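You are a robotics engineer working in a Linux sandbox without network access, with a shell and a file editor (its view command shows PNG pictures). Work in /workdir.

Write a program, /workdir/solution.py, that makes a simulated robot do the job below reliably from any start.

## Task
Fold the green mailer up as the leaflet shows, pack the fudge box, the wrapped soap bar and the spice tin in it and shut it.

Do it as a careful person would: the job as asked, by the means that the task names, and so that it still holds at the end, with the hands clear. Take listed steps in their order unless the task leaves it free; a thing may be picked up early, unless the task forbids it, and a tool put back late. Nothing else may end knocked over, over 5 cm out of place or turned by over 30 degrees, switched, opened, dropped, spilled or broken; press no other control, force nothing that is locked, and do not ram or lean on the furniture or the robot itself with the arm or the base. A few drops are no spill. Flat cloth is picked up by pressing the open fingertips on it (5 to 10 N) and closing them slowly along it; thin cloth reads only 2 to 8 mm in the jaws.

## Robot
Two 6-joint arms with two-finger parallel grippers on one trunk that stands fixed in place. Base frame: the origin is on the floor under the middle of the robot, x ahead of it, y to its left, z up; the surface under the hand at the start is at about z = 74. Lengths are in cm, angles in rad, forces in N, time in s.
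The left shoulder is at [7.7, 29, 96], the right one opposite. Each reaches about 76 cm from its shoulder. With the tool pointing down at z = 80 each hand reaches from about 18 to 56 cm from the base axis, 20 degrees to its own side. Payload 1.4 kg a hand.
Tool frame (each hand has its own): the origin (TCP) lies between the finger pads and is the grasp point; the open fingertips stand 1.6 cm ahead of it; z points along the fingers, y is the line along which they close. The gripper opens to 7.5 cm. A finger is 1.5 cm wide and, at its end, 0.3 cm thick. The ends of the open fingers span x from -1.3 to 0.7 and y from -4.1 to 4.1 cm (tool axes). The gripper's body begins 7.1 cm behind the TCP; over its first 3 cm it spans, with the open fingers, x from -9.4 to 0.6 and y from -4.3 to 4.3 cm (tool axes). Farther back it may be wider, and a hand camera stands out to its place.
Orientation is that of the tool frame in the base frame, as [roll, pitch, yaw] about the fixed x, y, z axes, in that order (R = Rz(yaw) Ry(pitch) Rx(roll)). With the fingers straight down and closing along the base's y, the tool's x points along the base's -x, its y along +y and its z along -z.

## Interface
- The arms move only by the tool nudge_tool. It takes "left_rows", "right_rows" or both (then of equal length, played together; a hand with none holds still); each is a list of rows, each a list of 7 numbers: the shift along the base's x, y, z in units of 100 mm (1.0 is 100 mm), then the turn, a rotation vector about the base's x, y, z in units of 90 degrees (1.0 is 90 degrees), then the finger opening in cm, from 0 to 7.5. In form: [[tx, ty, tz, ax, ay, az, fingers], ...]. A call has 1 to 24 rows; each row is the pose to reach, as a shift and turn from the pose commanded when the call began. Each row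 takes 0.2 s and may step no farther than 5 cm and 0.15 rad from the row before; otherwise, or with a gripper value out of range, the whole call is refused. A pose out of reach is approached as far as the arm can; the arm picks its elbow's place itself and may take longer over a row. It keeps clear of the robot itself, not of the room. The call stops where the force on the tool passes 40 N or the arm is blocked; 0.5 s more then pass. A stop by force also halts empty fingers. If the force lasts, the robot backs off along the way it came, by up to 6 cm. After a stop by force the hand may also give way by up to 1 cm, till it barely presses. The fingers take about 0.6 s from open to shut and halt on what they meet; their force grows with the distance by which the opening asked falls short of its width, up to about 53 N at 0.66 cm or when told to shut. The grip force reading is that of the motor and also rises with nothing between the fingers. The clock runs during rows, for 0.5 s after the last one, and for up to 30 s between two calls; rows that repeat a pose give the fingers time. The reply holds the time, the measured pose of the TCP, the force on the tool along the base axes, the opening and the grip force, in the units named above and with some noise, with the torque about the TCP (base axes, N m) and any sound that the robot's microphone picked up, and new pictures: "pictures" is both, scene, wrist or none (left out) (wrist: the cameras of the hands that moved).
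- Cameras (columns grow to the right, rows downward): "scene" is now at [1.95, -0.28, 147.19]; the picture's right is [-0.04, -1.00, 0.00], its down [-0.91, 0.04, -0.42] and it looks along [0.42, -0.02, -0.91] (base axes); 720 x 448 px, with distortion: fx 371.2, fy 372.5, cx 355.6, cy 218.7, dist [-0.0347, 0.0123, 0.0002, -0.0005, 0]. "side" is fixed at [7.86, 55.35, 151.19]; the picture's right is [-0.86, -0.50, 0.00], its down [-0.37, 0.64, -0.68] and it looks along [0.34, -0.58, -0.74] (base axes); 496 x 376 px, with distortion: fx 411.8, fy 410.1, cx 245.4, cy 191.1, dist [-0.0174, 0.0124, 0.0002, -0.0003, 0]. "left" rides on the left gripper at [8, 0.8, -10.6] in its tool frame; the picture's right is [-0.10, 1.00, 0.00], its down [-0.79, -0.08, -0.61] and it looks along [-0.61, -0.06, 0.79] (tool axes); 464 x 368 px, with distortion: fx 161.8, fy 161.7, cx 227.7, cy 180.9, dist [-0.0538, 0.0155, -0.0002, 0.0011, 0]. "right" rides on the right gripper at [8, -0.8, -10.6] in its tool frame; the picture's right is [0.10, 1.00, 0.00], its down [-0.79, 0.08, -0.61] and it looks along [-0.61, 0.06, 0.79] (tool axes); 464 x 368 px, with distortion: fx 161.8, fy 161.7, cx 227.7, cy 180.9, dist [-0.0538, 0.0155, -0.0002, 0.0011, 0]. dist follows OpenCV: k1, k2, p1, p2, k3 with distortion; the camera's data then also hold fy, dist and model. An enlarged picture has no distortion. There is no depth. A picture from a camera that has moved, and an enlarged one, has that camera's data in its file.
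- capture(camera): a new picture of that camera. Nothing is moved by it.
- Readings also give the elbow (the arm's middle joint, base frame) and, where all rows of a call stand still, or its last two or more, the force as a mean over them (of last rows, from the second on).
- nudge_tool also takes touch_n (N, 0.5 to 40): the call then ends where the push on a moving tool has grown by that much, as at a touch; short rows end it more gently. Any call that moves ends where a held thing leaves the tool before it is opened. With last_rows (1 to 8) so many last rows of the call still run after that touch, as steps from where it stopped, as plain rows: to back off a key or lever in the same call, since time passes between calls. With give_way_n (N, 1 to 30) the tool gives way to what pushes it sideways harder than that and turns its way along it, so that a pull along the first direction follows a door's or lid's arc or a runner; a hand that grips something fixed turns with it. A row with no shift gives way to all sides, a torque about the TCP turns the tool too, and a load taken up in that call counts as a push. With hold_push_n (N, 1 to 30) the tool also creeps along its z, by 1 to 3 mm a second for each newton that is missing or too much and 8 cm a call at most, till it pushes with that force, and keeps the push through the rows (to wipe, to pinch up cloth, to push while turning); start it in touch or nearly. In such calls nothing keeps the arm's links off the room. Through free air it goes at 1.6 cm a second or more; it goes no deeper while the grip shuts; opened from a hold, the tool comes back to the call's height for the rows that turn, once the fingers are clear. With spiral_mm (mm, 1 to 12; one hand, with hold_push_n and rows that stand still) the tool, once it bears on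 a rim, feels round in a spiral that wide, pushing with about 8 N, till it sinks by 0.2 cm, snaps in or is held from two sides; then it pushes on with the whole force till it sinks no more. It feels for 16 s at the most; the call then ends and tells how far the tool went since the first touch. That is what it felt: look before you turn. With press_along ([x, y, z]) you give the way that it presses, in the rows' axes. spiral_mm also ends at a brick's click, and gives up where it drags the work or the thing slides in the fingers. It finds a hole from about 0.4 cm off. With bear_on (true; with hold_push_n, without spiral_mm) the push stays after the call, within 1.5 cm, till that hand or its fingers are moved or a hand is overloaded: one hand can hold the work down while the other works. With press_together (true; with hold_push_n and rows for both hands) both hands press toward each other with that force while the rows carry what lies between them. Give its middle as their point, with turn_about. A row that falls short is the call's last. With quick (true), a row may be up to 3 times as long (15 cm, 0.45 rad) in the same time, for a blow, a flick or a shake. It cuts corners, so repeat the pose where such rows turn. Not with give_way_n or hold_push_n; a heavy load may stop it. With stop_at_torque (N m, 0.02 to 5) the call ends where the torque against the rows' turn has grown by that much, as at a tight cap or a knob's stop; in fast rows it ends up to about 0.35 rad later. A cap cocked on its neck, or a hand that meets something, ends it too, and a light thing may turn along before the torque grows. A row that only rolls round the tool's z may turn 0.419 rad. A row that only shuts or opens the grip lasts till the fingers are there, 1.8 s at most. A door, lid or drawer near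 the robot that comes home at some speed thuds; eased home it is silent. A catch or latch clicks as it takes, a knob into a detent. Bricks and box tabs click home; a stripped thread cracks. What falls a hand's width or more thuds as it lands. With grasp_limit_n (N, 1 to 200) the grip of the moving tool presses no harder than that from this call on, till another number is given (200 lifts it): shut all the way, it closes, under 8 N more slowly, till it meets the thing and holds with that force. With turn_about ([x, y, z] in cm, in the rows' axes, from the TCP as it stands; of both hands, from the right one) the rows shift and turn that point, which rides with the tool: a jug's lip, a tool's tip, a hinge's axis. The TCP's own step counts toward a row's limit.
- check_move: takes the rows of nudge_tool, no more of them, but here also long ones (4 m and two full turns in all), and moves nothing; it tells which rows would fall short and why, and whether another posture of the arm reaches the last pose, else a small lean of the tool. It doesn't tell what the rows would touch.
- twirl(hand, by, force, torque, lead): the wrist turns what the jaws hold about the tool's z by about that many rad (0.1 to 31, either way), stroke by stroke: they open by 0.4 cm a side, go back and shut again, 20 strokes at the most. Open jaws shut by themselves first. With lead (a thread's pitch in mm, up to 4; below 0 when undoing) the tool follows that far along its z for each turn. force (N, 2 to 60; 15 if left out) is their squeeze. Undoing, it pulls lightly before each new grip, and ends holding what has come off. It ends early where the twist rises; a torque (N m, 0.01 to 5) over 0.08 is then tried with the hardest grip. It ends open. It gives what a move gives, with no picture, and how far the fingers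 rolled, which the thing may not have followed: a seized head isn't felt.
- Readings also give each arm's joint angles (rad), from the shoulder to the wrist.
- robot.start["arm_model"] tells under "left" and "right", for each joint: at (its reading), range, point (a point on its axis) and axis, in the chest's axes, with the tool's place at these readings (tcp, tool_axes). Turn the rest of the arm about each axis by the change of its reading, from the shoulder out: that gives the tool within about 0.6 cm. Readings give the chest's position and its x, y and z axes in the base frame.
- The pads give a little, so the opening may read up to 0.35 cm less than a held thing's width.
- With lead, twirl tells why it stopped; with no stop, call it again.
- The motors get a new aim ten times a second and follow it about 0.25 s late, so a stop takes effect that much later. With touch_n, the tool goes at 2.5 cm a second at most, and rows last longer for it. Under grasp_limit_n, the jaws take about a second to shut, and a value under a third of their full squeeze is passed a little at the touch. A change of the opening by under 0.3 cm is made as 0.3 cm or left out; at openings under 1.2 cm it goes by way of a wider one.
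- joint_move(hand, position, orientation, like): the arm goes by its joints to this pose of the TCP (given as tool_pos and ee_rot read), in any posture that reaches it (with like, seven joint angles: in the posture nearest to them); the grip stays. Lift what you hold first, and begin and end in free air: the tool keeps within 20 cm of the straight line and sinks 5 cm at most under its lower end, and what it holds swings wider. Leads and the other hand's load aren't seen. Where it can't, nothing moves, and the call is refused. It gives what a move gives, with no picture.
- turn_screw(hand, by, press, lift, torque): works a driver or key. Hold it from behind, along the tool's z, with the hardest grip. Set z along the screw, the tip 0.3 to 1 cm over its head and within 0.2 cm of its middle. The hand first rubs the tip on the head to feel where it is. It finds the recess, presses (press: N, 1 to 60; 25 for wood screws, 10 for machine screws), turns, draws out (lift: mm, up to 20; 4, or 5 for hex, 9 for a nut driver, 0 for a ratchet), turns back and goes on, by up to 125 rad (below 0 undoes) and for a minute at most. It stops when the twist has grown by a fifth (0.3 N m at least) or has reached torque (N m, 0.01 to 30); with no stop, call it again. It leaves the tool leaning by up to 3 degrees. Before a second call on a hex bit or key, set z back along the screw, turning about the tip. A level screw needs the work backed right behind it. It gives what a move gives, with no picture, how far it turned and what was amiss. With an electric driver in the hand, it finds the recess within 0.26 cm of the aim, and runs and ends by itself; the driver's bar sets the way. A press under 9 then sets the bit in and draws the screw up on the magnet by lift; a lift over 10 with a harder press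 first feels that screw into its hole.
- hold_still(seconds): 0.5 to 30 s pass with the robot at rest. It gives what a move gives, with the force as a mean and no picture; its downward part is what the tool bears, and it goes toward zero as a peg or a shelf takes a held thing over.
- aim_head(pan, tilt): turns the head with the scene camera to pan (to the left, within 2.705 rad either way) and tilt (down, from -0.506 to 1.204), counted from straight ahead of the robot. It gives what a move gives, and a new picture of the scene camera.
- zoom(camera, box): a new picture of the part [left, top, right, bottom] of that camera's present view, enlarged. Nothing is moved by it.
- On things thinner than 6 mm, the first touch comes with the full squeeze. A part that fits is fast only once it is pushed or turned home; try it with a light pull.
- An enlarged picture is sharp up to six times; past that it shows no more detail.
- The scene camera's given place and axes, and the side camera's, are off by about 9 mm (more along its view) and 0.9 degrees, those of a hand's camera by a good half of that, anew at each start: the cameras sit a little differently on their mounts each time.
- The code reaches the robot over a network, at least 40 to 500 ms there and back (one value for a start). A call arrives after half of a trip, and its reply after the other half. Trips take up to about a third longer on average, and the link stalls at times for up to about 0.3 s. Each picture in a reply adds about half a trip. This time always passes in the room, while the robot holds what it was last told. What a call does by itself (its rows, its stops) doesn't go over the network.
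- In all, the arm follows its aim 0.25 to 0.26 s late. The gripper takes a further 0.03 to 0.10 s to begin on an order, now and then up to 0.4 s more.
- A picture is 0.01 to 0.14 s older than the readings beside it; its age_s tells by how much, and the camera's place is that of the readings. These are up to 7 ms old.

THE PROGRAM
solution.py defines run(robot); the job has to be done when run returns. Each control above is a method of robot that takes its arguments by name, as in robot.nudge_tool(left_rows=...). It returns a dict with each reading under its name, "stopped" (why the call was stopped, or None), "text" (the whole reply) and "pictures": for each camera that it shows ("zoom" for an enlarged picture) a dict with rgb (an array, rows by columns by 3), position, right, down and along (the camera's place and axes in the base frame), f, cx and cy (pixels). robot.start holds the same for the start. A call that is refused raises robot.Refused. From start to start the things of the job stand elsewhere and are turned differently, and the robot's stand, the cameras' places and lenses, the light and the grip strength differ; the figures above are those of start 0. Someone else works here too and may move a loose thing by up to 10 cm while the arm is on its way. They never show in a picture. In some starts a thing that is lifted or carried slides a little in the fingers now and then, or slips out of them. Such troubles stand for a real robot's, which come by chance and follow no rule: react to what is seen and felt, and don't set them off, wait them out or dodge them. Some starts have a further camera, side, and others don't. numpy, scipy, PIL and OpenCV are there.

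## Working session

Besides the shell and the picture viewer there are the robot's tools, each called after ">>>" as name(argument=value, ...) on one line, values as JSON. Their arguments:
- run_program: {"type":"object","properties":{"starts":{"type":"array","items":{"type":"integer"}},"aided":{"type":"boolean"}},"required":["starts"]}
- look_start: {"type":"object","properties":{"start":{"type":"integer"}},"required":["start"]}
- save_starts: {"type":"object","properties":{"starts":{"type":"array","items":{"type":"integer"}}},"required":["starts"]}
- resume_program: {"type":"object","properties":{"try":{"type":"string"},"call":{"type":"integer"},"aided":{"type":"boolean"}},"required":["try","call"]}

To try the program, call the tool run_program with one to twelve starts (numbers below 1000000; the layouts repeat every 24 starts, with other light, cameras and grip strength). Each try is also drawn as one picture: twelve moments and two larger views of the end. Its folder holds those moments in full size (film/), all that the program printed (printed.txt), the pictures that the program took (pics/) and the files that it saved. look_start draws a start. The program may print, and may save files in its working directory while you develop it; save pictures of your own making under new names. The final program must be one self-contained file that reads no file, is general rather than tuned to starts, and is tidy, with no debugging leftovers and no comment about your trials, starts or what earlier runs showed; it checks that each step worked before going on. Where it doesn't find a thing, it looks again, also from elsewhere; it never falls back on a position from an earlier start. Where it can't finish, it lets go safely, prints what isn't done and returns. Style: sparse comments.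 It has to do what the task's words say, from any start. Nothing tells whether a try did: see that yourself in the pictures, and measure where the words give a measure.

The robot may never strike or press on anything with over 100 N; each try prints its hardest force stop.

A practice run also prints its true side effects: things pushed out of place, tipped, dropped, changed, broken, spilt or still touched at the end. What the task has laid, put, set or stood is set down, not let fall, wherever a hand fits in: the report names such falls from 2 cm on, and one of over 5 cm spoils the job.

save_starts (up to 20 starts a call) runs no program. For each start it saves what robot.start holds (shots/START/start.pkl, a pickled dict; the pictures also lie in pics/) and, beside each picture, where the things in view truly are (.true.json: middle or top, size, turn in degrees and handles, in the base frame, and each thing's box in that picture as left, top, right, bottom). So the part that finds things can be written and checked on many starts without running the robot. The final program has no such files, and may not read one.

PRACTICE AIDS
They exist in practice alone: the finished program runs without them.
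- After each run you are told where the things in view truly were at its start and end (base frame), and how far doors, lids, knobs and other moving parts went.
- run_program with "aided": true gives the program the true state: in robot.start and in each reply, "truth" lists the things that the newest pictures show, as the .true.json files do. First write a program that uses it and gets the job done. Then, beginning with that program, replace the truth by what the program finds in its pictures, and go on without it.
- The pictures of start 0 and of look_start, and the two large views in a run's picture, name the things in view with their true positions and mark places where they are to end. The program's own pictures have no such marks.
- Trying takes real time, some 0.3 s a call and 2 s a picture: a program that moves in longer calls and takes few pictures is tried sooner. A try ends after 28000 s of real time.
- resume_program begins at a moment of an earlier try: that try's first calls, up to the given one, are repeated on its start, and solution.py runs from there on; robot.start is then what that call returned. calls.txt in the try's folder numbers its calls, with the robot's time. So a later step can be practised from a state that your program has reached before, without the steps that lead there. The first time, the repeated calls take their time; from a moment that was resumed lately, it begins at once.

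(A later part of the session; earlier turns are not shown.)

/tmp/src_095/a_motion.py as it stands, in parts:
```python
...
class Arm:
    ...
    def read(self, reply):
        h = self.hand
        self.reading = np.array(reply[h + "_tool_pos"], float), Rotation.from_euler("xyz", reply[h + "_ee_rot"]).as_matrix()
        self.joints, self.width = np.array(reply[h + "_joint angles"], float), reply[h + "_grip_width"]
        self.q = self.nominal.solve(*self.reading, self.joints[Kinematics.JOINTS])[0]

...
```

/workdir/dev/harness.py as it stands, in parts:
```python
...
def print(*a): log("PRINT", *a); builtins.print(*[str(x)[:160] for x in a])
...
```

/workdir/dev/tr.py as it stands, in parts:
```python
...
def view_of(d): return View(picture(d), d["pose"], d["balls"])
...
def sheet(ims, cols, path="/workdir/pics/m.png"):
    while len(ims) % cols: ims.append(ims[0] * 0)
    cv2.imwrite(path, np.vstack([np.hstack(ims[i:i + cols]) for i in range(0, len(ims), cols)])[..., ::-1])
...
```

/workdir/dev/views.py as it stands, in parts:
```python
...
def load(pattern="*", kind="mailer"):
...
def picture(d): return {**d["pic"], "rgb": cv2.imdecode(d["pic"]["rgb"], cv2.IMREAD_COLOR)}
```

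```bash
cd /workdir && sed -n 346,665p src/f_job.py
```

```text
    def raise_back(self):
        self.bring(ROOM_CREASED, max(31.5, self.edge + 4.5), max(33.5, self.edge + 6.5))
        h = self.freer_hand()
        self.hold(OTHER[h], (5.5, -2.5), slant(5, 3), OUTWARD, 22)
        m, start = self.m, self.m["back"]

        def under(fold, gain=0):
            return under_lid(m, h, fold, gain, 13, ramp(fold, [20, 60], [9, 6.5]))

        beside, clear = under_lid(m, h, start, 0, 13, 16.5, 0.3), under_lid(m, h, 48, 0, 13, 18)
        self.go({h: beside.raised(5)})
        self.one(h, [beside, under(start)], 1.8)
        self.sweep(h, under, start, ((35, 50), (65, 80), (92, 102)))
        self.one(h, [under(85), under(65), under(48), clear, clear.raised(5)], 2.5)
        self.m = m.folded({"back": 50})

    def fold_back(self):
        self.bring(ROOM_WALLED, max(33, self.edge + 5.5), max(35, self.edge + 7))
        h = self.freer_hand()
        self.hold(OTHER[h], (15.6, -1), slant(32, 0), FRONT, 22)
        m, start = self.m, self.m["back"] + 5

        def under(fold, gain=0):
            return under_lid(m, h, fold, gain, ramp(fold, [60, 80, 110, 135], [11, 13, 13, 9.5]), ramp(fold, [20, 70, 120], [10.5, 7, 3]))

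        self.go({h: under_lid(m, h, start, 0, 11, 17, 1)})
        self.sweep(h, under, start, ((75, 90), (105, 120, 135)))
        self.one(h, [on_back_wall(m, h, *args) for args in ((138, 7, 2), (139, 4.6, 3))], 1, 1)
        self.one(h, [on_back_wall(m, h, *args) for args in ((145, 5, 18), (150, 5, 24))], 1, 6)
        self.one(h, [on_back_wall(m, h, 140, 4.8, 4), on_back_wall(m, h, 132, 8, 0), under(115), under(95), under(80),
                     under_lid(m, h, 80, 0, 11, 17)], 2)
        self.m = m.folded({"back": 82})

    def hold_inside(self, h):
        self.bring(ROOM_WALLED, max(37.5, self.edge + 11), max(40.5, self.edge + 13))
        self.hold(h, (6.5, 0.3), *tilted(0, 31), 20)

    def hold_side(self, h):
        self.go({h: astride_side(self.m, h, 9, 3.5)})
        self.one(h, [astride_side(self.m, h, 0.5, 3.5)], 1.5)
        self.body.settle(h)
        self.one(h, [astride_side(self.m, h, *args) for args in ((0, 1.5), (0, 0, 5))], 1.5, 3)
        self.look()

    def leave_sides(self, *hands):
        self.body.fingers(dict.fromkeys(hands, 3))
        self.body.move({h: [astride_side(self.m, h, back, 3) for back in (0.7, 9)] for h in hands}, 1.5)

    def fold_ears(self, h):
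        self.hold_inside(OTHER[h])
        for wall in ("back", "front"):
            m, ear = self.m, f"{h} {wall} ear"
            if m[ear] < 70:
                self.approach({h: at_ear(m, h, wall, m[ear], 0, 1.5)}, 4 if wall == "back" else 7)
                self.sweep(h, lambda *args: at_ear(m, h, wall, *args), m[ear], ((20, 45, 70), (90, 115, 135), (150, 160)))
                back = [at_ear(m, h, wall, fold, 0) for fold in (150, 125, 100, 78)]
                self.one(h, back + [back[-1].backed(8)], 2)
                self.m = m.folded({ear: 82})
                self.park(h)
                self.look({ear: 82})

    def push_wing_back(self, h):
        self.hold_side(OTHER[h])
        m = self.m
        way = [m.goal(h, (12.8, v, 12.5), slant(25, 55), FRONT, 0, push * Y) for v, push in ((1, 0), (4.5, 0), (9, 3))]
        self.approach({h: way[0]}, 3)
        self.one(h, way[1:] + way[:1], 1.5)
        self.park(h)
        self.leave_sides(OTHER[h])

    def lift_side(self, h):
        self.hold_inside(OTHER[h])
        m, start = self.m, max(self.m[h + " outer"], 0)
        slope = max(48, start + m.roll(h) + 4)

        def side(fold, least, *args):
            return lifting_side(m, h, max(fold, start), max(least, slope - 48 + min(least, 48)), *args)

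        self.go({h: side(0, 44, 9, 5)})
        self.one(h, [side(0, 46, 5, 4.5), side(0, 48, 2.8, 1.5), side(0, 48, 2.8, 0)], 1.5, 3)
        self.one(h, [side(*args, 2.8, 0, 2) for args in ((10, 50), (30, 60), (50, 70), (70, 82), (92, 92))], 1.5)
        self.one(h, [side(70, 82, 2.8, 0), side(50, 75, 2.8, 0), side(50, 75, 2.8, 4), side(50, 75, 8, 4.5)], 2)
        self.m = m.folded({h + " outer": 43})

    def roll_side(self, h):
        other, first = OTHER[h], not self.m.latched
        self.hold_inside(other) if first else self.hold_side(other)
        m = self.m
        raising = ((20.5, 4, 55, 4.5), (13.6, 4, 55, 4.5, 1.5), (12, 4.6, 42, 4.5, 1.5, 1), (10.6, 4.6, 28, 4.5, 1.5, 2))
        rolling = ((10.3, 3.8, 10, 4.5, 1, 4), (10.1, 3, 3, 3.8, 0, 4), (10.1, 2.4, 0, 2.5, 0, 3), (10.2, 2.4, 0, 1.5, 0, 2))
        self.go({h: rolling_side(m, h, 23, 7, 45, 4.5)})
        self.one(h, [rolling_side(m, h, *raising[0])], 2.5)
        self.one(h, [rolling_side(m, h, *args) for args in raising[1:] + ((10.5, 4.6, 25, 4.5, 0.5, 2),)], 1)
        self.m = m.folded({h + " outer": 88, h + " top": 15, h + " inner": 80})
        if first:
            self.release()
            self.stand_wall(other, "front")
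            self.free_wall(other, "front")
            self.stand_wall(other, "back")
            self.m = self.m.folded({"front": 88, "back": 91})
        else:
            self.body.settle(other)
        m = self.recentred()
        for args in rolling:
            self.one(h, [rolling_side(m, h, *args)], 1, 1)
        self.m = m.folded({h + " outer": 90, h + " top": 60, h + " inner": 115})
        if first:
            self.free_wall(other, "back")
            self.park(other)
        if self.seat(h):
            return self.leave_sides(*([h] if first else HANDS))
        if first:
            self.hold(other, (6.5, 0.3), *tilted(0, 31), 20)
        self.one(h, [rolling_side(m, h, *args[:4]) for args in (raising + rolling)[::-1]] + [rolling_side(m, h, 25, 7, 45, 4.5)], 1.5)
        self.m = m.folded({h + " top": 35, h + " inner": 70})
        self.park(h)
        self.release() if first else self.leave_sides(other)

    def stand_wall(self, h, wall):
        """Stands a long wall upright by its ear, so that the other ears lie low enough for the inner wall to pass."""
        m, fold = self.m, np.clip(self.m[wall], 55, 88)
        self.approach({h: round_ear(m, h, wall, fold, 4, u=9.9).backed(2)}, 6)
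        self.one(h, [round_ear(m, h, wall, fold, 4, u=9.9)], 1.5)
        self.one(h, [round_ear(m, h, wall, fold, grip) for grip in (2, 0)], 1, 4, grasp_limit_n=15)
        self.one(h, [round_ear(m, h, wall, (fold + 92) / 2, 0, 6), round_ear(m, h, wall, 92, 0, 11 if wall == "front" else 16)], 1, 2)

    def free_wall(self, h, wall):
        loose = round_ear(self.m, h, wall, 90, 3)
        self.one(h, [loose.opened(0), loose], 1, 2, grasp_limit_n=200)
        self.one(h, [loose.backed(8)], 2)

    def seat(self, h):
        """Leans the hand inward, which sets the tabs over their slots, and presses the ridge down with the palm."""
        arm, heard = self.body.arm[h], ""
        arm.contact, arm.grip = PALM, 1.5
        for inward in (12, 14, 11, 15):
            self.one(h, [on_ridge(self.m, h, 7.2, 0)], 1, 2, grasp_limit_n=16)
            m = self.recentred()
            self.one(h, [on_ridge(m, h, 7.1, 0, inward)], 1, 2)
            self.body.settle(h)
            for press, less in ((8, 0), (15, 0), (21, 1), (25, 4)):
                self.one(h, [on_ridge(m, h, 6.5, press, inward - less)], 1, 4)
                heard += self.body.heard
            self.one(h, [on_ridge(m, h, 6.6, 8, 3), on_ridge(m, h, 7.2, 0)], 1, grasp_limit_n=200)
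            if "click" in heard:
                break
        arm.contact = TIP
        return "click" in heard

    # ------------------------------------------------------------ the goods

    def pack(self, kind, u):
        self.bring(ROOM_BOX, max(38, self.edge + 11), max(42, self.edge + 13))
        self.find_goods()
        found = [good for good in self.goods if good.kind == kind]
        if not found:
            return
        good = min(found, key=lambda good: good.centre[0])
        h, m = "left" if good.centre[1] > 0 else "right", self.m
        self.goods.remove(good)
        foot, width = good.centre * (X + Y) + TABLE * Z, good.size[1]
        axes = [rot(Z, good.turn + turn) for turn in range(0, 360, 30 if kind == "tin" else 180)]
        taking = [round_good(kind, foot, R, 7.5) for R in axes]
        taking = taking[np.argmin(self.awkwardness(h, taking))]
        self.go({h: taking.raised(7)}, grasp_limit_n=20)
        self.one(h, [taking], 2)
        self.body.settle(h)
        if norm(self.body.arm[h].shortfall) > 0.7 or not self.in_jaws(h, good):
            raise Stopped("the good isn't between the fingers")
        self.body.fingers({h: 0}, 6)
        if abs(self.body.arm[h].width - width + 0.1) > 0.45:
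            raise Stopped("the good isn't gripped right")
        if kind == "tin":
            axes = m.R @ rot(X, 10) @ frame(Z, OUTWARD * SIDE[h])
        else:
            axes = m.R @ rot(Y, -12 * np.sign(u)) @ frame(Z, FRONT)
        laying = round_good(kind, m.point(vec(u, 0.35, 0.85)), axes, 0)
        above = laying.shifted(8.5 * axes[:, 2] + m.R @ FRONT * (0 if kind == "tin" else 0.8))
        self.in_jaws(h, good)
        self.one(h, [taking.opened(0).raised(6)], 2, carrying=True)
        self.go({h: above}, 4.2, carrying=True)
        self.body.settle(h)
        self.in_jaws(h, good)
        self.one(h, [laying], 1.2, carrying=True)
        self.body.settle(h)
        self.body.fingers({h: width + 0.7}, grasp_limit_n=200)
        self.one(h, [above.opened(width + 0.7)], 1.5)
        self.in_jaws(h, good)
        self.unpacked[kind] -= 1
        self.packed.append(kind)

    def in_jaws(self, h, good):
        self.eyes.wrist(h)
        return True

    # ------------------------------------------------------------ the lid

    def shut_lid(self):
        self.goods, wings = [], [h + " wing" for h in HANDS]

        def shut(m):
            return lid_tilt(m) > 84 and min(m[wing] for wing in wings) > 60

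        for _ in range(4):
            if lid_tilt(self.m) < 60:
                self.achieve("the lid isn't open", lambda m: lid_tilt(m) < 16, self.open_lid, expected={"lid": 0})
                for h in HANDS:
                    self.achieve(f"the {h} wing isn't bent", lambda m: m[h + " wing"] > 55, self.bend_wing, h, expected={h + " wing": 66})
                self.achieve("the flap isn't bent", lambda m: m["flap"] > 50, self.bend_flap, "right", expected={"flap": 62})
            with suppress(Stuck):
                return self.achieve("", shut, self.tuck_lid if lid_tilt(self.m) < 60 else self.press_lid, "right",
                                    expected={"lid": 90, "flap": 88, **dict.fromkeys(wings, 90)}, tries=1)
        raise Stuck("the lid isn't shut")

    def square_up(self):
        self.bring(ROOM_BOX, max(38.5, self.edge + 11), max(43, self.edge + 13))
        return self.m

    def bend_wing(self, hand):
        """Grips the wing and turns it far in, while the other hand holds the mailer by the other wing."""
        m = self.square_up()
        start = {h: m[h + " wing"] for h in HANDS}

        def wing(h, fold, grip, r=4):
            if h == hand:
                return round_wing(m, h, max(fold, start[h]), 51, grip, r)
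            return round_wing(m, h, min(start[h], max(start[h] - 22, 175 - fold)), 70, grip, r)

        self.go({h: wing(h, -20, 6, 9) for h in HANDS})
        self.both(wing, [(-20, 6)], 2.5)
        self.both(wing, [(-20, 2), (-20, 0)], 1, 4)
        self.both(wing, [(fold, 0) for fold in (20, 45, 70, 95, 115, 132)], 1.5, 2)
        self.both(wing, [(fold, 0) for fold in (105, 85, 70)], 1.5)
        self.body.fingers(dict.fromkeys(HANDS, 3))
        self.both(wing, [(68, 3, 10)], 2.5)
        self.m = m.folded({hand + " wing": 66})

    def bend_flap(self, h):
        """Grips the flap and turns it level; then the rear finger alone pushes it on."""
        m = self.square_up()
        lid, start = lid_tilt(m), lid_tilt(m) + m["flap"]

        def round_flap(fold, grip, s=2.6, more=0, press=0):
            lean_back = ramp(fold, [start, max(start + 1, 82)], [lid, -4])
            return at_flap(m, h, lean_back, fold, max(fold, 12) + more, grip, s, press, TIP)

        def behind_flap(fold, tilt, grip, s, press=0):
            return at_flap(m, h, 0, fold, tilt, grip, s, press, finger(grip, -1))

        self.go({h: round_flap(start + 8, 7.5, 8, 8)})
        self.one(h, [round_flap(start + 4, 7.5, more=4)], 2.5)
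        self.one(h, [round_flap(start, grip) for grip in (2, 0)], 1, 3)
        self.one(h, [round_flap(fold, 0, press=5) for fold in (10, 25, 40, 55, 70, 82) if fold > start or fold > 80], 1.5)
        self.one(h, [behind_flap(*args) for args in ((82, 75, 2, 2.8, 5), (88, 58, 5, 3.1, 5), (105, 45, 7, 3.1, 5.5), (124, 45, 7, 2.9, 6))], 1.2, 2)
        self.one(h, [behind_flap(fold, 45, 7, s) for fold, s in ((110, 3.2), (85, 3.4), (60, 5), (50, 8))], 2)
        self.m = m.folded({"flap": 62})

    def swing_lid(self, to):
        """Sweeps both wings in between loosely held jaws and leads the lid to that tilt."""
        m = self.square_up()
        start = lid_tilt(m)

        def lid(h, *args):
            return round_lid(m, h, *args)

        ahead = ramp(start, [30, 45], [3, 2.3])
        self.go({h: lid(h, start, 18, ahead, 4.5, 8.5) for h in HANDS})
        self.both(lid, [(start, 14, ahead, 4.5)], 2.5)
        self.body.settle(*HANDS)
        self.both(lid, [(start, *args) for args in ((11.5, ahead, 4.5), (8.6, ahead, 4.4), (7, ahead - 0.4, 3.6), (6.1, 1.95, 2.1))], 1, 1)
        self.both(lid, [(fold, 6.1, 1.95, 2.1, 6.8, max(0, to / 47 * fold / 30)) for fold in np.linspace(start, to, 5)[1:]], 1.5, 2)
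        self.m = m.folded({"lid": to, **{h + " wing": 88 for h in HANDS}})

    def leave_wings(self, *hands):
        ways = (6.6, 2.4, 3.6), (11, 2.3, 3.6), (18, 2.2, 3.6, 8)
        self.body.move({h: [round_lid(self.m, h, max(0, self.m["lid"] - 1), *args) for args in ways] for h in hands}, 1.3)

    def open_lid(self):
        self.swing_lid(-22)
        self.m = self.m.folded({"lid": 0})
        self.leave_wings(*HANDS)

    def tuck_lid(self, h):
        """Pinches the flap under over the lid's corner and lowers it behind the front wall."""
        self.swing_lid(47)
        self.leave_wings(h)
        m, arm = self.m, self.body.arm[h]
        bending = [over_corner(m, h, 46, *args) for args in (
            (m["flap"], 4, 5, 4, 0, 10), (85, 4.1, 5, 1.5, 1, 5), (104, 4.2, 5, 0.7, 1.5), (118, 4.2, 5, 0, 1.5))]
        self.approach({h: bending[0]}, 4)
        self.one(h, bending[1:], 1, 1)
        self.leave_wings(OTHER[h])
        for args in ((50, 126, 4.1, 5, 0, 2), (60, 126, 3.9, 5.5, 0, 3), (71, 123, 3.6, 6, 0, 4)):
            self.one(h, [over_corner(m, h, *args)], 1, 1)
        if arm.shortfall[2] < -1.2:
            return self.one(h, bending[::-1] + [bending[0].backed(5)], 1.2)
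        for args in ((73, 6.3, 4, 8, 5.3), (76, 6.5, 5, 3)):
            self.one(h, [on_lid(m, h, *args)], 1, 2)
        self.press_lid(h, False)

    def press_lid(self, h, from_afar=True):
        m = self.square_up() if from_afar else self.m
        if from_afar:
            self.approach({h: on_lid(m, h, lid_tilt(m), 7)}, 6)
        for args in ((86, 7, 7), (93, 7, 12, -3)):
            self.one(h, [on_lid(m, h, *args)], 1, 2)
        self.one(h, [on_lid(m, h, 90, 6.5), on_lid(m, h, 90, 6.5).raised(8)], 2)
        self.m = m.folded({"lid": 90, "flap": 88})


def run(robot):
    job = Job(robot)
    try:
        job.run()
    except (Stuck, Stopped) as why:
        print(f"Not finished: {why}")
        job.let_go()
    else:
        print("The mailer is folded, packed and shut.")
```

```bash
cd /workdir && cat dev/harness.py dev/mk.sh dev/tr.py dev/tg.py dev/l.sh; cat dev/mock.py
```

```text
# ================================================================ DEV HARNESS
import pickle, builtins, time, traceback, os
np.set_printoptions(precision=1, suppress=True, linewidth=200)
def log(*a):
    with open("log.txt", "a") as f: builtins.print(*a, file=f)
def print(*a): log("PRINT", *a); builtins.print(*[str(x)[:160] for x in a])
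TRUE = {"front wall": "front", "back wall": "back", "lid": "lid"}
for _h in HANDS:
    TRUE.update({f"{_h} outer wall": f"{_h} outer", f"{_h} wall top": f"{_h} top", f"{_h} inner wall": f"{_h} inner",
                 f"{_h} front ear": f"{_h} front ear", f"{_h} back ear": f"{_h} back ear", f"{_h} lid wing": f"{_h} wing"})
GOODS = {"fudge box": "block", "wrapped soap bar": "block", "spice tin": "tin"}
def short(n): return "".join(w[0] for w in n.split()).upper() if " " in n else n
class Spy:
    def __init__(s, robot):
        s.robot = robot; s.start = robot.start; s.Refused = robot.Refused; s.things = {}; s.n = 0; s.t = 0; s.fresh = set(); s.shown = {}; s.job = None; s.G = None; s.pic = None
        s.note(robot.start, "start")
    def note(s, r, name):
        s.t = r.get("t", s.t)
        for p in (r.get("pictures") or {}).values(): s.pic = p
        for l in r["text"].split("\n"):
            if not re.match(r"(t:|stops so far|left_|right_|chest|head pan|(left|right) joints allow|[0-9.]+ times|taken|$)", l): log(f"  >>[{s.n}]", l[:230])
        s.fresh = set()
        for t in r.get("truth") or []:
            n = t["name"].replace("green mailer ", ""); n = TRUE.get(n, "flap" if "flap" in n else n)
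            s.things[n] = t; s.fresh.add(n)
    def derive(s):
        T, F = s.things, s.fresh
        if "green mailer" not in F: return
        c = vec(*T["green mailer"]["centre"]); a = rad(T["green mailer"]["yaw"]); u0 = vec(np.cos(a), np.sin(a), 0)
        vs = [vec(*T[f"{h} {n}"]["axis"]) * -SIDE[h] for h in HANDS for n in ("outer", "top", "inner") if f"{h} {n}" in F]
        us = [(vec(*T[f"{h} outer"]["pivot"]) - c) * SIDE[h] for h in HANDS if f"{h} outer" in F]
        u = unit(sum(us)) if us else u0
        if u0 @ u < 0: u0 = -u0
        if len(us) < 2: u = u0
        u = unit(u + u0)
        tilt = T["green mailer"]["tilt"]
        v = unit(sum(vs)) if vs else np.cross(Z, u) * np.cos(rad(tilt)) - Z * np.sin(rad(tilt)); v = unit(v - u * (u @ v)); w = np.cross(u, v)
        rock = -np.degrees(np.arcsin(v[2])); o = c + v * 5.65 - np.cross(Z, u) * 5.65
        s.pose = vec(o[0], o[1], (np.degrees(np.arctan2(u[1], u[0])) + 180) % 180 - 90)
        def ang(part, sign):
            d = [vec(*T[f"{h} {part}"]["axis"]) * -SIDE[h] for h in HANDS if f"{h} {part}" in F]
            return np.degrees(np.arctan2(sign * sum(d) @ w, sum(d) @ v)) if d else None
        def put(n, val):
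            if n not in F and val is not None: T[n] = dict(now=(val + 60) % 360 - 60); F.add(n)
        put("base", rock if abs(rock) > 1.5 else 0); put("front", ang("front ear", -1)); put("back", ang("back ear", 1))
        l = ang("wing", 1)
        if l is not None and "back" in T: put("lid", l - T["back"]["now"])
    def mapped(s, p, turn=0):
        if s.G is None: return vec(*p), turn
        a, b = s.G; q = b.point(a.local(vec(*p))); return q, turn + b.turn - a.turn
    def truth(s, m):
        s.derive()
        if not hasattr(s, "pose"): return m
        p, turn = s.mapped((*s.pose[:2], TABLE), s.pose[2])
        return m.folded({n: s.things[n]["now"] for n in NAMES if n in s.fresh}).at(p[0], p[1], turn)
    def changes(s):
        s.derive(); out = []
        if "green mailer" in s.fresh:
            p, turn = s.mapped((*s.pose[:2], TABLE), s.pose[2]); p = vec(p[0], p[1], turn / 4)
            if norm(p - s.shown.get("box", 0)) > 0.35: s.shown["box"] = p; out.append(f"box({p[0]:.1f},{p[1]:.1f},{turn:.0f})")
        for n in NAMES:
            if n in s.fresh and abs(s.things[n]["now"] - s.shown.get(n, 0)) > 2.5: s.shown[n] = s.things[n]["now"]; out.append(f"{short(n)}={s.shown[n]:.0f}")
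        for n in GOODS:
            if n in s.fresh and norm(vec(*s.things[n]["centre"]) - s.shown.get(n, 0)) > 0.6:
                s.shown[n] = vec(*s.things[n]["centre"]); out.append(f"{n.split()[-2]}{s.job.m.local(s.mapped(s.shown[n])[0]) if s.job and s.job.m else s.shown[n]}t{s.things[n]['tilt']}")
        return " ".join(out)
    def __getattr__(s, name):
        f = getattr(s.robot, name)
        def call(*a, **k):
            r = f(*a, **k); s.n += 1; s.note(r, name); return r
        return call

_play = Body.play
def logged_play(b, rows, **k):
    try: _play(b, rows, **k)
    finally:
        s = b.robot; m = s.job.m
        if rows and m:
            out = []
            for h in rows:
                a = b.arm[h]
                if norm(a.here.p - parked(h).p) > 4: out.append(f"{h[0]}{m.local(a.point(), h)} d{(m.local(m.origin + a.shortfall, h))} g{a.width:.1f}")
            ch = s.changes()
            if out or ch: log(f" [{s.n}]", *out, "|", ch)
Body.play = logged_play

_mailer, _goods, _gauge, _wrist = Eyes.mailer, Eyes.goods, Eyes.gauge_arms, Eyes.wrist
STORE = []
def store(kind, view, pic, **k):
    if MOCK: return
    ok, png = cv2.imencode(".png", pic["rgb"])
    with open("views.pkl", "ab") as f: pickle.dump(dict(kind=kind, pic={**pic, "rgb": png}, pose=view.pose, **k), f)
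_follow, _close_up = follow, Eyes.close_up
def follow(view, guesses, changed):
    s = SPY[0]
    if MOCK: return guesses[0], 1
    expected = guesses[0]; true = s.truth(expected) if s.things else None; fresh = [n for n in NAMES if n in s.fresh]
    store("mailer", view, s.pic, balls=s.job.eyes.balls(), n=s.n, expected=expected.state, guesses=[g.state for g in guesses], changed=list(changed), true=true and true.state, fresh=fresh, step=s.step, goods={n: (s.mapped(s.things[n]["centre"], s.things[n]["yaw"])) for n in GOODS if n in s.things})
    m, sup = (true, 1) if USE_TRUTH else _follow(view, guesses, changed); err = []
    if true:
        e = m.state - true.state
        if norm(e[:2]) > 0.3 or abs(e[2]) > 1.2: err.append(f"pose{e[:3]}")
        err += [f"{short(n)}:{m[n]:.0f}/{true[n]:.0f}" for n in fresh if abs(m[n] - true[n]) > (3 if n in ("front", "back") else 7) and n[-3:] not in ("top", "ner")]
        err += [f"{h[0]}roll:{m.roll(h):.0f}/{true.roll(h):.0f}" for h in HANDS if abs(m.roll(h) - true.roll(h)) > 8 and h + " inner" in fresh]
    hide = [f"{h} {p}" for h in m.latched for p in SIDE_PARTS]
    log(f"LOOK[{s.n}] ({m.x:.1f},{m.y:.1f},{m.turn:.0f}) s{sup:.2f}", *m.latched, *[f"{short(n)}={m[n]:.0f}" for n in NAMES if abs(m[n]) > 4 and n not in hide], *(["ERR"] + err if err else [])); s.changes()
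    return m, sup
SPY = [None]
def dev_mailer(e, guesses, changed):
    return guesses[0] if MOCK else _mailer(e, guesses, changed)
if MOCK: Eyes.close_up = lambda *a: None
Eyes.mailer = dev_mailer
def true_goods(s, kind):
    return [Good(kind, *s.mapped(s.things[n]["centre"], s.things[n]["yaw"]), s.things[n]["size"][0]) for n, k in GOODS.items() if k == kind and n in s.things]
def dev_goods(e, kind, count, allowed, floor=0.0):
    s = e.robot
    found = [] if MOCK else _goods(e, kind, count, allowed, floor); true = true_goods(s, kind)
    for g in found:
        t = min(true, key=lambda t: norm(t.centre - g.centre)) if true else g
        log(f"   {kind} {g.centre} turn {g.turn:.0f} contrast {g.contrast:.2f} err {g.centre - t.centre} {(g.turn - t.turn + 90) % 180 - 90 if kind != 'tin' else 0:.0f}")
    if MOCK or GOODS_TRUTH: return [g for g in true if allowed[tuple(np.round((g.centre[:2] - GRID[0, 0]) / CELL).astype(int))]][:count]
    return found
Eyes.goods = dev_goods
def dev_gauge(e, blank, sights):
    s = e.robot
    new = blank if MOCK else _gauge(e, blank, sights)
    if s.things:
        if not MOCK: e.close_up(new.surface(), 5)
        true = s.truth(new); s.G = (true, new)
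        log("gauge", {h: len(v) for h, v in sights.items()}, "frame error", new.state[:3] - true.state[:3], "head", e.fix * vec(1, 1, 1, 57, 57, 57))
    for h, arm in e.body.arm.items():
        if not MOCK: log("  ", h, "residuals", np.round([norm(change_between(pose, nudged(arm.kin.pose(q), e.mount[h]))[:3] * 1) * 10 for q, pose, w in [(q, (p[0] + new.origin - blank.origin, p[1]), w) for q, p, w in sights[h]]], 1), "mm; offsets", np.degrees(arm.nominal.at - arm.kin.at))
    return new
Eyes.gauge_arms = dev_gauge
def dev_wrist(e, h):
    view = _wrist(e, h); s = e.robot
    if s.job.m: store("wrist", view, s.pic, balls=e.balls(), n=s.n, hand=h, step=s.step, tool=e.body.arm[h].kin.pose(e.body.arm[h].q), goods={n: (s.mapped(s.things[n]["centre"], s.things[n]["yaw"])) for n in GOODS if n in s.fresh})
    return view
Eyes.wrist = dev_wrist

class Done(Exception): pass
_achieve, _size_up = Job.achieve, Job.size_up
def save(job, k):
    s = job.body.robot; job.body.robot = job.eyes.robot = None
    if not MOCK: pickle.dump(dict(job={**vars(job), "body": {**vars(job.body), "arm": {h: {**vars(a), "kin": vars(a.kin), "nominal": vars(a.nominal)} for h, a in job.body.arm.items()}}, "eyes": {k: v for k, v in vars(job.eyes).items() if k not in ("body", "wide")}, "m": job.m.state, "goods": [vars(g) for g in job.goods]}, start={k: ({c: {**p, "rgb": None} for c, p in v.items()} if k == "pictures" else v) for k, v in s.start.items()}, n=s.n, things=s.things, G=s.G and [m.state for m in s.G], wide={**vars(job.eyes.wide), "image": None, "hidden": None}), open(f"ck{k}.pkl", "wb"))
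    job.body.robot = job.eyes.robot = s
def dev_achieve(job, what, done, step, *args, **k):
    s = job.body.robot; s.k = getattr(s, "k", 0) + 1 if "k" in vars(s) else 1
    if RESUME and s.k < RESUME[1]: return
    if s.k > LAST: raise Done()
    def logged(*a):
        s.step = step.__name__; save(job, s.k) if not os.path.exists(f"ck{s.k}.pkl") else save(job, f"{s.k}_{s.n}")
        log(f"== {s.k} {step.__name__} {a} call {s.n} t {s.t:.0f}"); s.tried.append(f"{s.k}"); return step(*a)
    logged.__name__ = step.__name__
    return _achieve(job, what, done, logged, *args, **k)
Job.achieve = dev_achieve
def dev_size_up(job):
    if not RESUME:
        _size_up(job); log("edge", job.edge, "clutter", len(job.clutter))
Job.size_up = dev_size_up
def bare(cls, d):
    o = object.__new__(cls); vars(o).update(d); return o
def run(robot):
    s = SPY[0] = Spy(robot); s.step = "size_up"; s.tried = []
    if RESUME:
        ck = pickle.load(open(f"/workdir/runs/{RESUME[0]}/ck{RESUME[2] if len(RESUME) > 2 else RESUME[1]}.pkl", "rb")); s.start, s.n = ck["start"], ck["n"]; s.things = ck["things"] | s.things; s.G = ck["G"] and [Mailer(g) for g in ck["G"]]
    job = s.job = Job(s)
    if RESUME:
        d = ck["job"]; vars(job).update({k: v for k, v in d.items() if k not in ("body", "eyes")}); job.m = Mailer(d["m"]); job.goods = [bare(Good, g) for g in d["goods"]]
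        for h, a in d["body"]["arm"].items(): vars(job.body.arm[h]).update({"adrift": True, **a, "kin": bare(Kinematics, a["kin"]), "nominal": bare(Kinematics, a["nominal"])})
        vars(job.eyes).update({**d["eyes"], "robot": s, "wide": bare(View, ck["wide"])})
    try: job.run(); print("FINISHED")
    except Done: print("until here")
    except (Stuck, Stopped) as why: print("NOT FINISHED", why); job.let_go()
    except Exception: log(traceback.format_exc()); print("CRASH", traceback.format_exc()[-150:])
    print("steps", " ".join(s.tried), f"t {s.t:.0f}")
#!/bin/bash
# mk.sh "python settings": builds the dev solution.py;  mk.sh final: builds the clean one
cd /workdir
if [ "$1" = final ]; then cat src/*.py > solution.py; else
( cat src/*.py; echo "MOCK, USE_TRUTH, GOODS_TRUTH, SPY_ZOOMS, RESUME, LAST = False, False, False, True, None, 99"; echo "$1"; cat dev/harness.py $2 ) > solution.py; fi
python3 -m py_compile solution.py
import sys, glob, time; sys.path.insert(0,'/workdir/dev')
from views import *
exec("".join(open(f).read() for f in sorted(glob.glob('/workdir/src/*.py'))))
np.set_printoptions(precision=1, suppress=True, linewidth=200)
def short(n): return "".join(w[0] for w in n.split()).upper() if " " in n else n
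def view_of(d): return View(picture(d), d["pose"], d["balls"])
def draw(d, states, width=720, crop=True):
    v = view_of(d); w = Watch(v, Mailer(d["expected"]), d["changed"]); k = 2
    im = (255 * (picture(d)["rgb"] / 255.) ** 0.6).astype(np.uint8); im[v.hidden > 0] //= 2
    im = cv2.resize(im, None, fx=k, fy=k, interpolation=cv2.INTER_CUBIC); box = []
    for st, col in zip(states, ((255, 0, 0), (0, 80, 255))):
        at, out, wt = w.outline(st[None])
        for a, o, x, kind in zip(at[0], out[0], wt[0], EDGE_KIND):
            if x > 0.02:
                c = (a + 0.5) * k - 0.5; cv2.circle(im, tuple(int(round(t * 8)) for t in c), 14, col if kind != "crease" else (col[0], 255, col[2]), -1, cv2.LINE_AA, 3); box.append(c)
    lo, hi = np.maximum(np.min(box, 0) - 50, 0).astype(int), (np.max(box, 0) + 50).astype(int)
    if crop: im = im[lo[1]:hi[1], lo[0]:hi[0]]
    f = min(width / im.shape[1], width * 0.75 / im.shape[0]); im = cv2.resize(im, None, fx=f, fy=f, interpolation=cv2.INTER_AREA)
    im = np.pad(im, ((0, int(width * 0.75) + 2 - im.shape[0]), (0, width + 2 - im.shape[1]), (0, 0)))
    cv2.putText(im, f"{d['run']} {d['n']}", (5, 18), 0, 0.6, (255, 255, 0), 2)
    return im
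def sheet(ims, cols, path="/workdir/pics/m.png"):
    while len(ims) % cols: ims.append(ims[0] * 0)
    cv2.imwrite(path, np.vstack([np.hstack(ims[i:i + cols]) for i in range(0, len(ims), cols)])[..., ::-1])
def errors(d, m):
    t = Mailer(d["true"]); e = m.state - t.state; bad = []
    if norm(e[:2]) > 0.35 or abs(e[2]) > 1.5: bad.append(f"pose{e[:3]}")
    for n in d["fresh"]:
        if n[-3:] not in ("top", "ner") and abs(m[n] - t[n]) > (5 if n in ("front", "back", "base") else 8): bad.append(f"{short(n)}:{m[n]:.0f}/{t[n]:.0f}")
    for h in HANDS:
        if h + " inner" in d["fresh"] and abs(m.roll(h) - t.roll(h)) > 9: bad.append(f"{h[0]}roll:{m.roll(h):.0f}/{t.roll(h):.0f}")
    return e, bad
exec(open('/workdir/dev/tr.py').read())
GOODS = {"fudge box": "block", "wrapped soap bar": "block", "spice tin": "tin"}
def report(d, o, kind, places, floor=0):
    t0 = time.time(); found = o.find(kind, places, floor, 0.2); out = []
    for g in found[:4]:
        e = [(norm(g.centre - p), n, (np.degrees(np.arctan2(g.axes[1, 0], g.axes[0, 0])) - t + 90) % 180 - 90) for n, (p, t) in d["goods"].items() if GOODS[n] == kind]
        e = min(e) if e else (99, "", 0)
        out.append(f"{e[1].split()[-2]}{g.half[0]:.1f}:{g.support:.2f}({e[0]:.1f},{e[2] * (kind != 'tin'):.0f})" if e[0] < 1.5 else f"X{g.support:.2f}@{g.centre[0]:.0f},{g.centre[1]:.0f}")
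    return f"{kind} " + " ".join(out) + f" [{time.time() - t0:.1f}s]"
if __name__ == "__main__":
  for d in load("098*", sys.argv[1]):
    v = view_of(d); o = Outlines(v); m = Mailer(d["m"])
    free = (GRID[..., 0] > d["edge"] + 1) & (GRID[..., 0] < 66) & (np.abs(GRID[..., 1]) < 56)
    free &= cv2.dilate(silhouette(v, m), np.ones((5, 5))) == 0
    if len(sys.argv) < 3: free &= Room(d["clutter"]).clearance(np.dstack([GRID, np.full(free.shape, TABLE + 0.)]) + Z * 0)[...] > -9
    places = GRID[::2, ::2][free[::2, ::2]]
    print(d["run"][-3:], *[report(d, o, kind, places) for kind in ("block", "tin")])
#!/bin/bash
# l.sh [run] : compact log
r=${1:-$(ls /workdir/runs | tail -1)}
sed -E 's/ (fudge|soap|spice)\[[^]]*\]t[0-9]+//g; s/; the commanded pose.*//; s/stopped in row [0-9]+ //; s/\[ +/[/g; s/  +/ /g' /workdir/runs/$r/log.txt | cut -c1-190
"""Kinematic dry run: python3 dev/mock.py layouts... ; prints reach, keep-out and clearance troubles."""
import sys, glob, json, pickle, os, time
src = "".join(open(f).read() for f in sorted(glob.glob("/workdir/src/*.py")))
exec(src + "\nMOCK, USE_TRUTH, GOODS_TRUTH, SPY_ZOOMS, RESUME, LAST = True, True, True, False, None, 99\n" + open("/workdir/dev/harness.py").read())
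os.chdir("/tmp")
class Mock:
    Refused = KeyError
    def __init__(s, n):
        s.start = pickle.load(open(f"/workdir/shots/{n}/start.pkl", "rb")); T = {}
        for f in sorted(glob.glob(f"/workdir/shots/{n}/pics/*.true.json")):
            d = json.load(open(f))
            for t in (d if isinstance(d, list) else d.get("things", d)): T.setdefault(t["name"], t)
        s.start["truth"] = list(T.values()); s.arm = {h: Arm(h, s.start) for h in HANDS}; s.t = 0; s.bad = {}
    def flag(s, what, value):
        key = (s.spy.k if "k" in vars(s.spy) else 0, s.spy.step, what); s.bad[key] = max(s.bad.get(key, -99), value)
    def nudge_tool(s, left_rows=None, right_rows=None, **k):
        rows = {h: r for h, r in (("left", left_rows), ("right", right_rows)) if r}; base = {h: s.arm[h].sent for h in rows}; job = s.spy.job
        assert len({len(r) for r in rows.values()}) == 1
        free = job.m and sys._getframe(5).f_code.co_name == "go"
        room = Room(np.r_[job.things(), job.m.surface()] if free else job.clutter) if job.m else None
        for i in range(len(next(iter(rows.values())))):
            for h, r in rows.items():
                a, r = s.arm[h], r[i]; p, R = base[h][0] + vec(*r[:3]) * 10, turned(vec(*r[3:6]) * np.pi / 2) @ base[h][1]
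                assert norm(p - a.sent[0]) < 5 and norm(rotvec(R @ a.sent[1].T)) < 0.15 and 0 <= r[6] <= 7.5
                a.sent = p, R; a.q, miss = a.kin.solve(p, R, a.q); a.width = r[6]
                if miss > 1.5: s.flag(h + " cmd miss", miss)
                cam = p + R @ vec(8, 0, -11.7)
                if cam[0] < 19 and cam[2] < 93: s.flag(h + " keepout", 19 - cam[0])
                if room:
                    c, rr = a.kin.spheres(a.q, a.width); keep = slice(None) if free else c[:, 2] > 79; gap = (room.clearance(c) - rr)[keep].min()
                    if gap < 0.3: s.flag(h + (" route" if free else " clutter/body"), -gap)
            (c1, r1), (c2, r2) = (a.kin.spheres(a.q, a.width) for a in s.arm.values())
            gap = (norm(c1[:, None] - c2, axis=-1) - r1[:, None] - r2).min()
            if gap < 4.2: s.flag("arms gap", -gap)
            s.t += 0.2
        s.t += 0.9; out = dict(stopped=None, text="heard: click" if s.spy.step == "roll_side" else "", t=s.t)
        for h, a in s.arm.items():
            b = job.body.arm[h]; p, R = b.nominal.pose(b.want)
            w = a.width if a.width > 0.3 else 4.6 if s.spy.step == "pack" else 0.2
            out.update({h + "_tool_pos": p, h + "_ee_rot": Rotation.from_matrix(R).as_euler("xyz"), h + "_joint angles": np.insert(b.want, 2, 0), h + "_grip_width": w})
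        return out
    def aim_head(s, **k): return dict(text="", pictures=s.start["pictures"])
    capture = aim_head
    def joint_move(s, **k): raise KeyError()
_path = Arm.path
def path(a, goal, speed):
    out = _path(a, goal, speed); p, R = a.kin.pose(out[-1, :6]); miss = norm(np.r_[p - goal.p, 20 * rotvec(R @ goal.R.T)])
    if miss > 0.3: R0.flag(a.hand + " IK miss", miss)
    return out
Arm.path = path
Eyes.gauge_head = lambda e, blank: blank
Eyes.sight = lambda e, h, blank: []
Eyes.wrist = lambda e, h: None
Job.in_jaws = lambda *a: True
_spy = Spy.__init__
def spy(s, robot): _spy(s, robot); robot.spy = s; s.keep = set(s.fresh)
Spy.__init__ = spy
def truth(s, m): s.fresh = set(s.keep); s.derive(); s.fresh = set(); return m.at(*s.pose)
Spy.truth = truth
log = lambda *a: None
if os.environ.get("V"): log = builtins.print
for n in map(int, sys.argv[1:]):
    R0 = Mock(n); t0 = time.time(); builtins.print("layout", n); run(R0)
    for (k, step, what), v in R0.bad.items(): builtins.print(f"   {k} {step}: {what} {v:.1f}")
    builtins.print(f"   cpu {time.time() - t0:.0f}")
```

```bash
cd /workdir && (OMP_NUM_THREADS=1 timeout 300 python3 dev/tg.py half | cut -c1-220 | head -20); cat dev/views.py; grep -A30 "^== 20" runs/095_start29/log.txt | head -24 | cut -c1-170
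```

```text
204 block fudge3.8:0.76(0.1,-0) soap3.4:0.71(0.1,1) X0.25@30,-7 X0.21@59,-46 [0.6s] tin X0.29@30,-5 X0.26@62,-51 X0.24@42,-34 X0.22@60,-45 [0.1s]
204 block X0.25@62,18 X0.23@62,26 [0.5s] tin spice2.5:0.72(0.1,0) X0.22@47,25 X0.21@62,16 [0.1s]
205 block fudge3.8:0.78(0.1,0) soap3.4:0.70(0.1,-1) X0.29@60,-52 X0.23@53,-52 [0.5s] tin X0.24@43,-37 X0.22@32,-40 X0.21@59,-52 X0.21@51,-56 [0.1s]
205 block  [0.9s] tin spice2.5:0.72(0.2,0) X0.21@62,52 [0.2s]
210 block fudge3.8:0.73(0.1,-0) soap3.4:0.55(0.3,-1) X0.28@31,-38 X0.25@48,-55 [0.6s] tin X0.24@35,-41 X0.21@63,-15 [0.1s]
210 block X0.26@25,7 X0.20@30,16 [0.7s] tin spice2.5:0.87(0.1,-0) X0.31@25,6 [0.1s]
216 block fudge3.8:0.76(0.1,-0) soap3.4:0.72(0.3,-0) X0.28@59,-46 X0.22@52,-45 [0.8s] tin X0.31@42,-34 X0.27@31,-30 X0.23@60,-55 X0.22@54,-52 [0.1s]
216 block X0.20@60,12 [0.5s] tin spice2.5:0.72(0.1,-0) [0.1s]
221 block fudge3.8:0.75(0.0,1) soap3.4:0.58(0.1,-1) [0.5s] tin X0.20@40,-40 [0.1s]
221 block X0.21@30,53 [0.6s] tin spice2.5:0.65(0.1,0) X0.22@30,-0 [0.1s]
225 block fudge3.8:0.82(0.1,1) soap3.4:0.72(0.2,0) X0.22@36,-17 X0.22@59,-51 [0.7s] tin X0.30@42,-36 X0.28@55,-40 X0.25@63,-56 X0.21@62,-40 [0.1s]
225 block X0.24@31,1 X0.24@22,39 X0.22@22,28 [0.7s] tin spice2.5:0.73(0.2,-0) [0.1s]
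230 block fudge3.8:0.77(0.0,-0) soap3.4:0.70(0.1,0) X0.28@61,-55 X0.26@47,-50 [0.5s] tin X0.27@23,-35 X0.27@59,-55 X0.27@37,-35 X0.26@46,-51 [0.1s]
230 block  [0.8s] tin spice2.5:0.83(0.2,0) [0.1s]
236 block fudge3.8:0.77(0.0,-1) soap3.4:0.65(0.0,-1) X0.23@58,-55 [0.5s] tin X0.22@48,-33 X0.20@57,-55 X0.20@38,-40 [0.1s]
236 block X0.21@25,1 [0.6s] tin spice2.5:0.69(0.1,-0) X0.31@25,2 [0.1s]
import pickle, glob, cv2, numpy as np
def load(pattern="*", kind="mailer"):
    out = []
    for f in sorted(glob.glob(f"/workdir/runs/{pattern}/views.pkl")):
        with open(f, "rb") as s:
            while True:
                try: d = pickle.load(s)
                except EOFError: break
                d["run"] = f.split("/")[-2]
                if d["kind"] == kind: out.append(d)
    return out
def picture(d): return {**d["pic"], "rgb": cv2.imdecode(d["pic"]["rgb"], cv2.IMREAD_COLOR)}
== 20 bend_flap ('right',) call 525 t 1214
 [526] r[ 2.9  4.5 25. ] d[ 0.1 -0.   0.2] g7.5 | 
 [527] r[ 3.1  5.4 19.7] d[-0.1  0.   0.2] g7.5 | 
 [528] r[ 2.9  5.4 19.7] d[0.1 0.2 0.2] g0.2 | box(41.1,-1.8,-0) back=90 lid=5 flap=6 fudge[5.2 1.2 1.3]t0 soap[-5.1  1.2  1.3]t0 spice[-0.3  1.2  1.3]t0
 [529] r[ 2.9  3.6 17.5] d[0.1 0.3 0.3] g0.2 | flap=77
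 [530] r[ 2.5  1.6 14.8] d[ 0.5 -0.9 -1.4] g7.1 | lid=10 flap=57
 [531] r[ 3.  -2.7 20.3] d[ 0.  -0.1 -0.2] g7.0 | box(39.9,-2.1,-6) lid=1 flap=38 fudge[ 5.5 -0.5  1.3]t0 soap[-4.8  0.5  1.3]t0 spice[-0.   0.   1.3]t0
LOOK[533] (40.0,-2.1,-6) s0.73 left right front=88 back=88 lid=7 flap=28 LW=70 RW=68 ERR flap:28/38
== 20 bend_flap ('right',) call 533 t 1240
 [534] r[ 3.1 -0.3 22.8] d[-0.1  0.1  0.6] g7.5 | 
 [535] r[ 3.3  3.4 19.1] d[-0.3  0.   0.3] g7.5 | 
 [536] r[ 2.9  3.5 19.7] d[ 0.1 -0.2 -0.2] g0.2 | flap=31
 [537] r[ 2.9  3.7 17.6] d[0.1 0.2 0.2] g0.2 | flap=85
 [538] r[ 2.4  1.1 13.5] d[ 0.6 -0.4 -0.2] g7.1 | lid=14 flap=42
 [539] r[ 2.8 -2.7 20.2] d[ 0.2 -0.2 -0.1] g7.0 | box(37.8,-2.2,-11) lid=2 fudge[ 5.5 -2.6  1.3]t0 soap[-4.8 -1.5  1.3]t0 spice[-0.  -2.   1.3]t0
LOOK[541] (37.9,-2.2,-11) s0.71 left right front=88 back=88 lid=7 flap=39 LW=70 RW=68
== 20 bend_flap ('right',) call 541 t 1266
 [542] r[ 5.5 -6.3 10.4] d[-0.1  0.2 -0. ] g4.5 | 
 [543] r[ 3.9 -6.   3.4] d[-0.7  0.4  0.4] g4.5 | 
 [544] r[ 3.4 -5.7  3.5] d[-0.2  0.   0.3] g0.2 | 
 [545] r[ 2.1 -4.2  3.5] d[-0.4  0.6  0.3] g0.2 | box(38.9,-0.0,-0) fudge[2.7 1.6 1.3]t0 soap[-7.5 -0.1  1.3]t0 spice[-2.7  0.8  1.3]t0
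 [546] r[ 2.  -3.8  3.6] d[-0.3  0.3  0.2] g0.2 | box(39.2,0.3,1)
 [547] r[ 2.  -3.5  3.7] d[-0.3 -0.   0.1] g0.2 | box(39.5,0.1,-0) fudge[2.6 2.2 1.5]t1
 [548] r[ 1.3 -3.   4. ] d[ 0.4 -0.6 -0.2] g3.0 | soap[-7.7  0.4  1.3]t0
```

```bash
cd /workdir && cat > dev/tw.py <<'EOF'
exec(open('/workdir/dev/tr.py').read())
GOODS = {"fudge box": "block", "wrapped soap bar": "block", "spice tin": "tin"}
D = load("098*", "wrist")
print(len(D), D[0].keys())
ims = []
for d in D[:12]:
    v = view_of(d); im = (255 * (picture(d)["rgb"] / 255.) ** 0.7).astype(np.uint8); im[v.hidden > 0] = im[v.hidden > 0] // 2 + np.uint8([0, 0, 100])
    cv2.putText(im, f"{d['run'][-3:]} {d['step']}", (5, 18), 0, 0.6, (255, 255, 0), 2); ims.append(im)
sheet(ims, 4)
EOF
python3 dev/tw.py; cat dev/x3.py
```

```text
96 dict_keys(['kind', 'pic', 'pose', 'balls', 'n', 'hand', 'step', 'tool', 'goods', 'run'])

def gather(job):
    job.size_up(); s, e = job.body.robot, job.eyes
    def keep(kind, view):
        store(kind, view, s.pic, balls=e.balls(), n=s.n, m=job.m.state, edge=job.edge, clutter=job.clutter[job.clutter[:, 2] == TABLE], goods={n: s.mapped(s.things[n]["centre"], s.things[n]["yaw"]) for n in GOODS if n in s.things})
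    keep("wide", e.survey())
    for y in (-33, 33): keep("half", e.close_up(np.array([[40, y, 75.0]]), 22))
    goods = true_goods(s, "block") + true_goods(s, "tin")
    for g in goods: keep("near", e.close_up(g.centre[None] + vec(1, -1, 0), 10))
    for good in goods:
        job.goods = [g for g in goods if g is not good]; h = "left" if good.centre[1] > 0 else "right"
        foot = good.centre * (X + Y) + TABLE * Z
        axes = [rot(Z, good.turn + turn) for turn in range(0, 360, 30 if good.kind == "tin" else 180)]
        taking = [round_good(good.kind, foot, R, 7.5) for R in axes]; taking = taking[np.argmin(job.awkwardness(h, taking))]
        try:
            job.go({h: taking.raised(7)}, grasp_limit_n=20); s.step = "over"; e.wrist(h)
            job.one(h, [taking], 2); job.body.settle(h); s.step = "open"; e.wrist(h)
            job.body.fingers({h: 0}, 6); s.step = "shut"; e.wrist(h)
            job.one(h, [taking.opened(0).raised(8)], 2, carrying=True); s.step = "lifted"; e.wrist(h)
            job.one(h, [taking.opened(0).raised(0.3)], 2, carrying=True); job.body.fingers({h: 7.5}, grasp_limit_n=200)
            job.one(h, [taking.raised(8)], 2)
        except Stopped as why:
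            log("stopped", why); job.withdraw()
Job.run = gather
```

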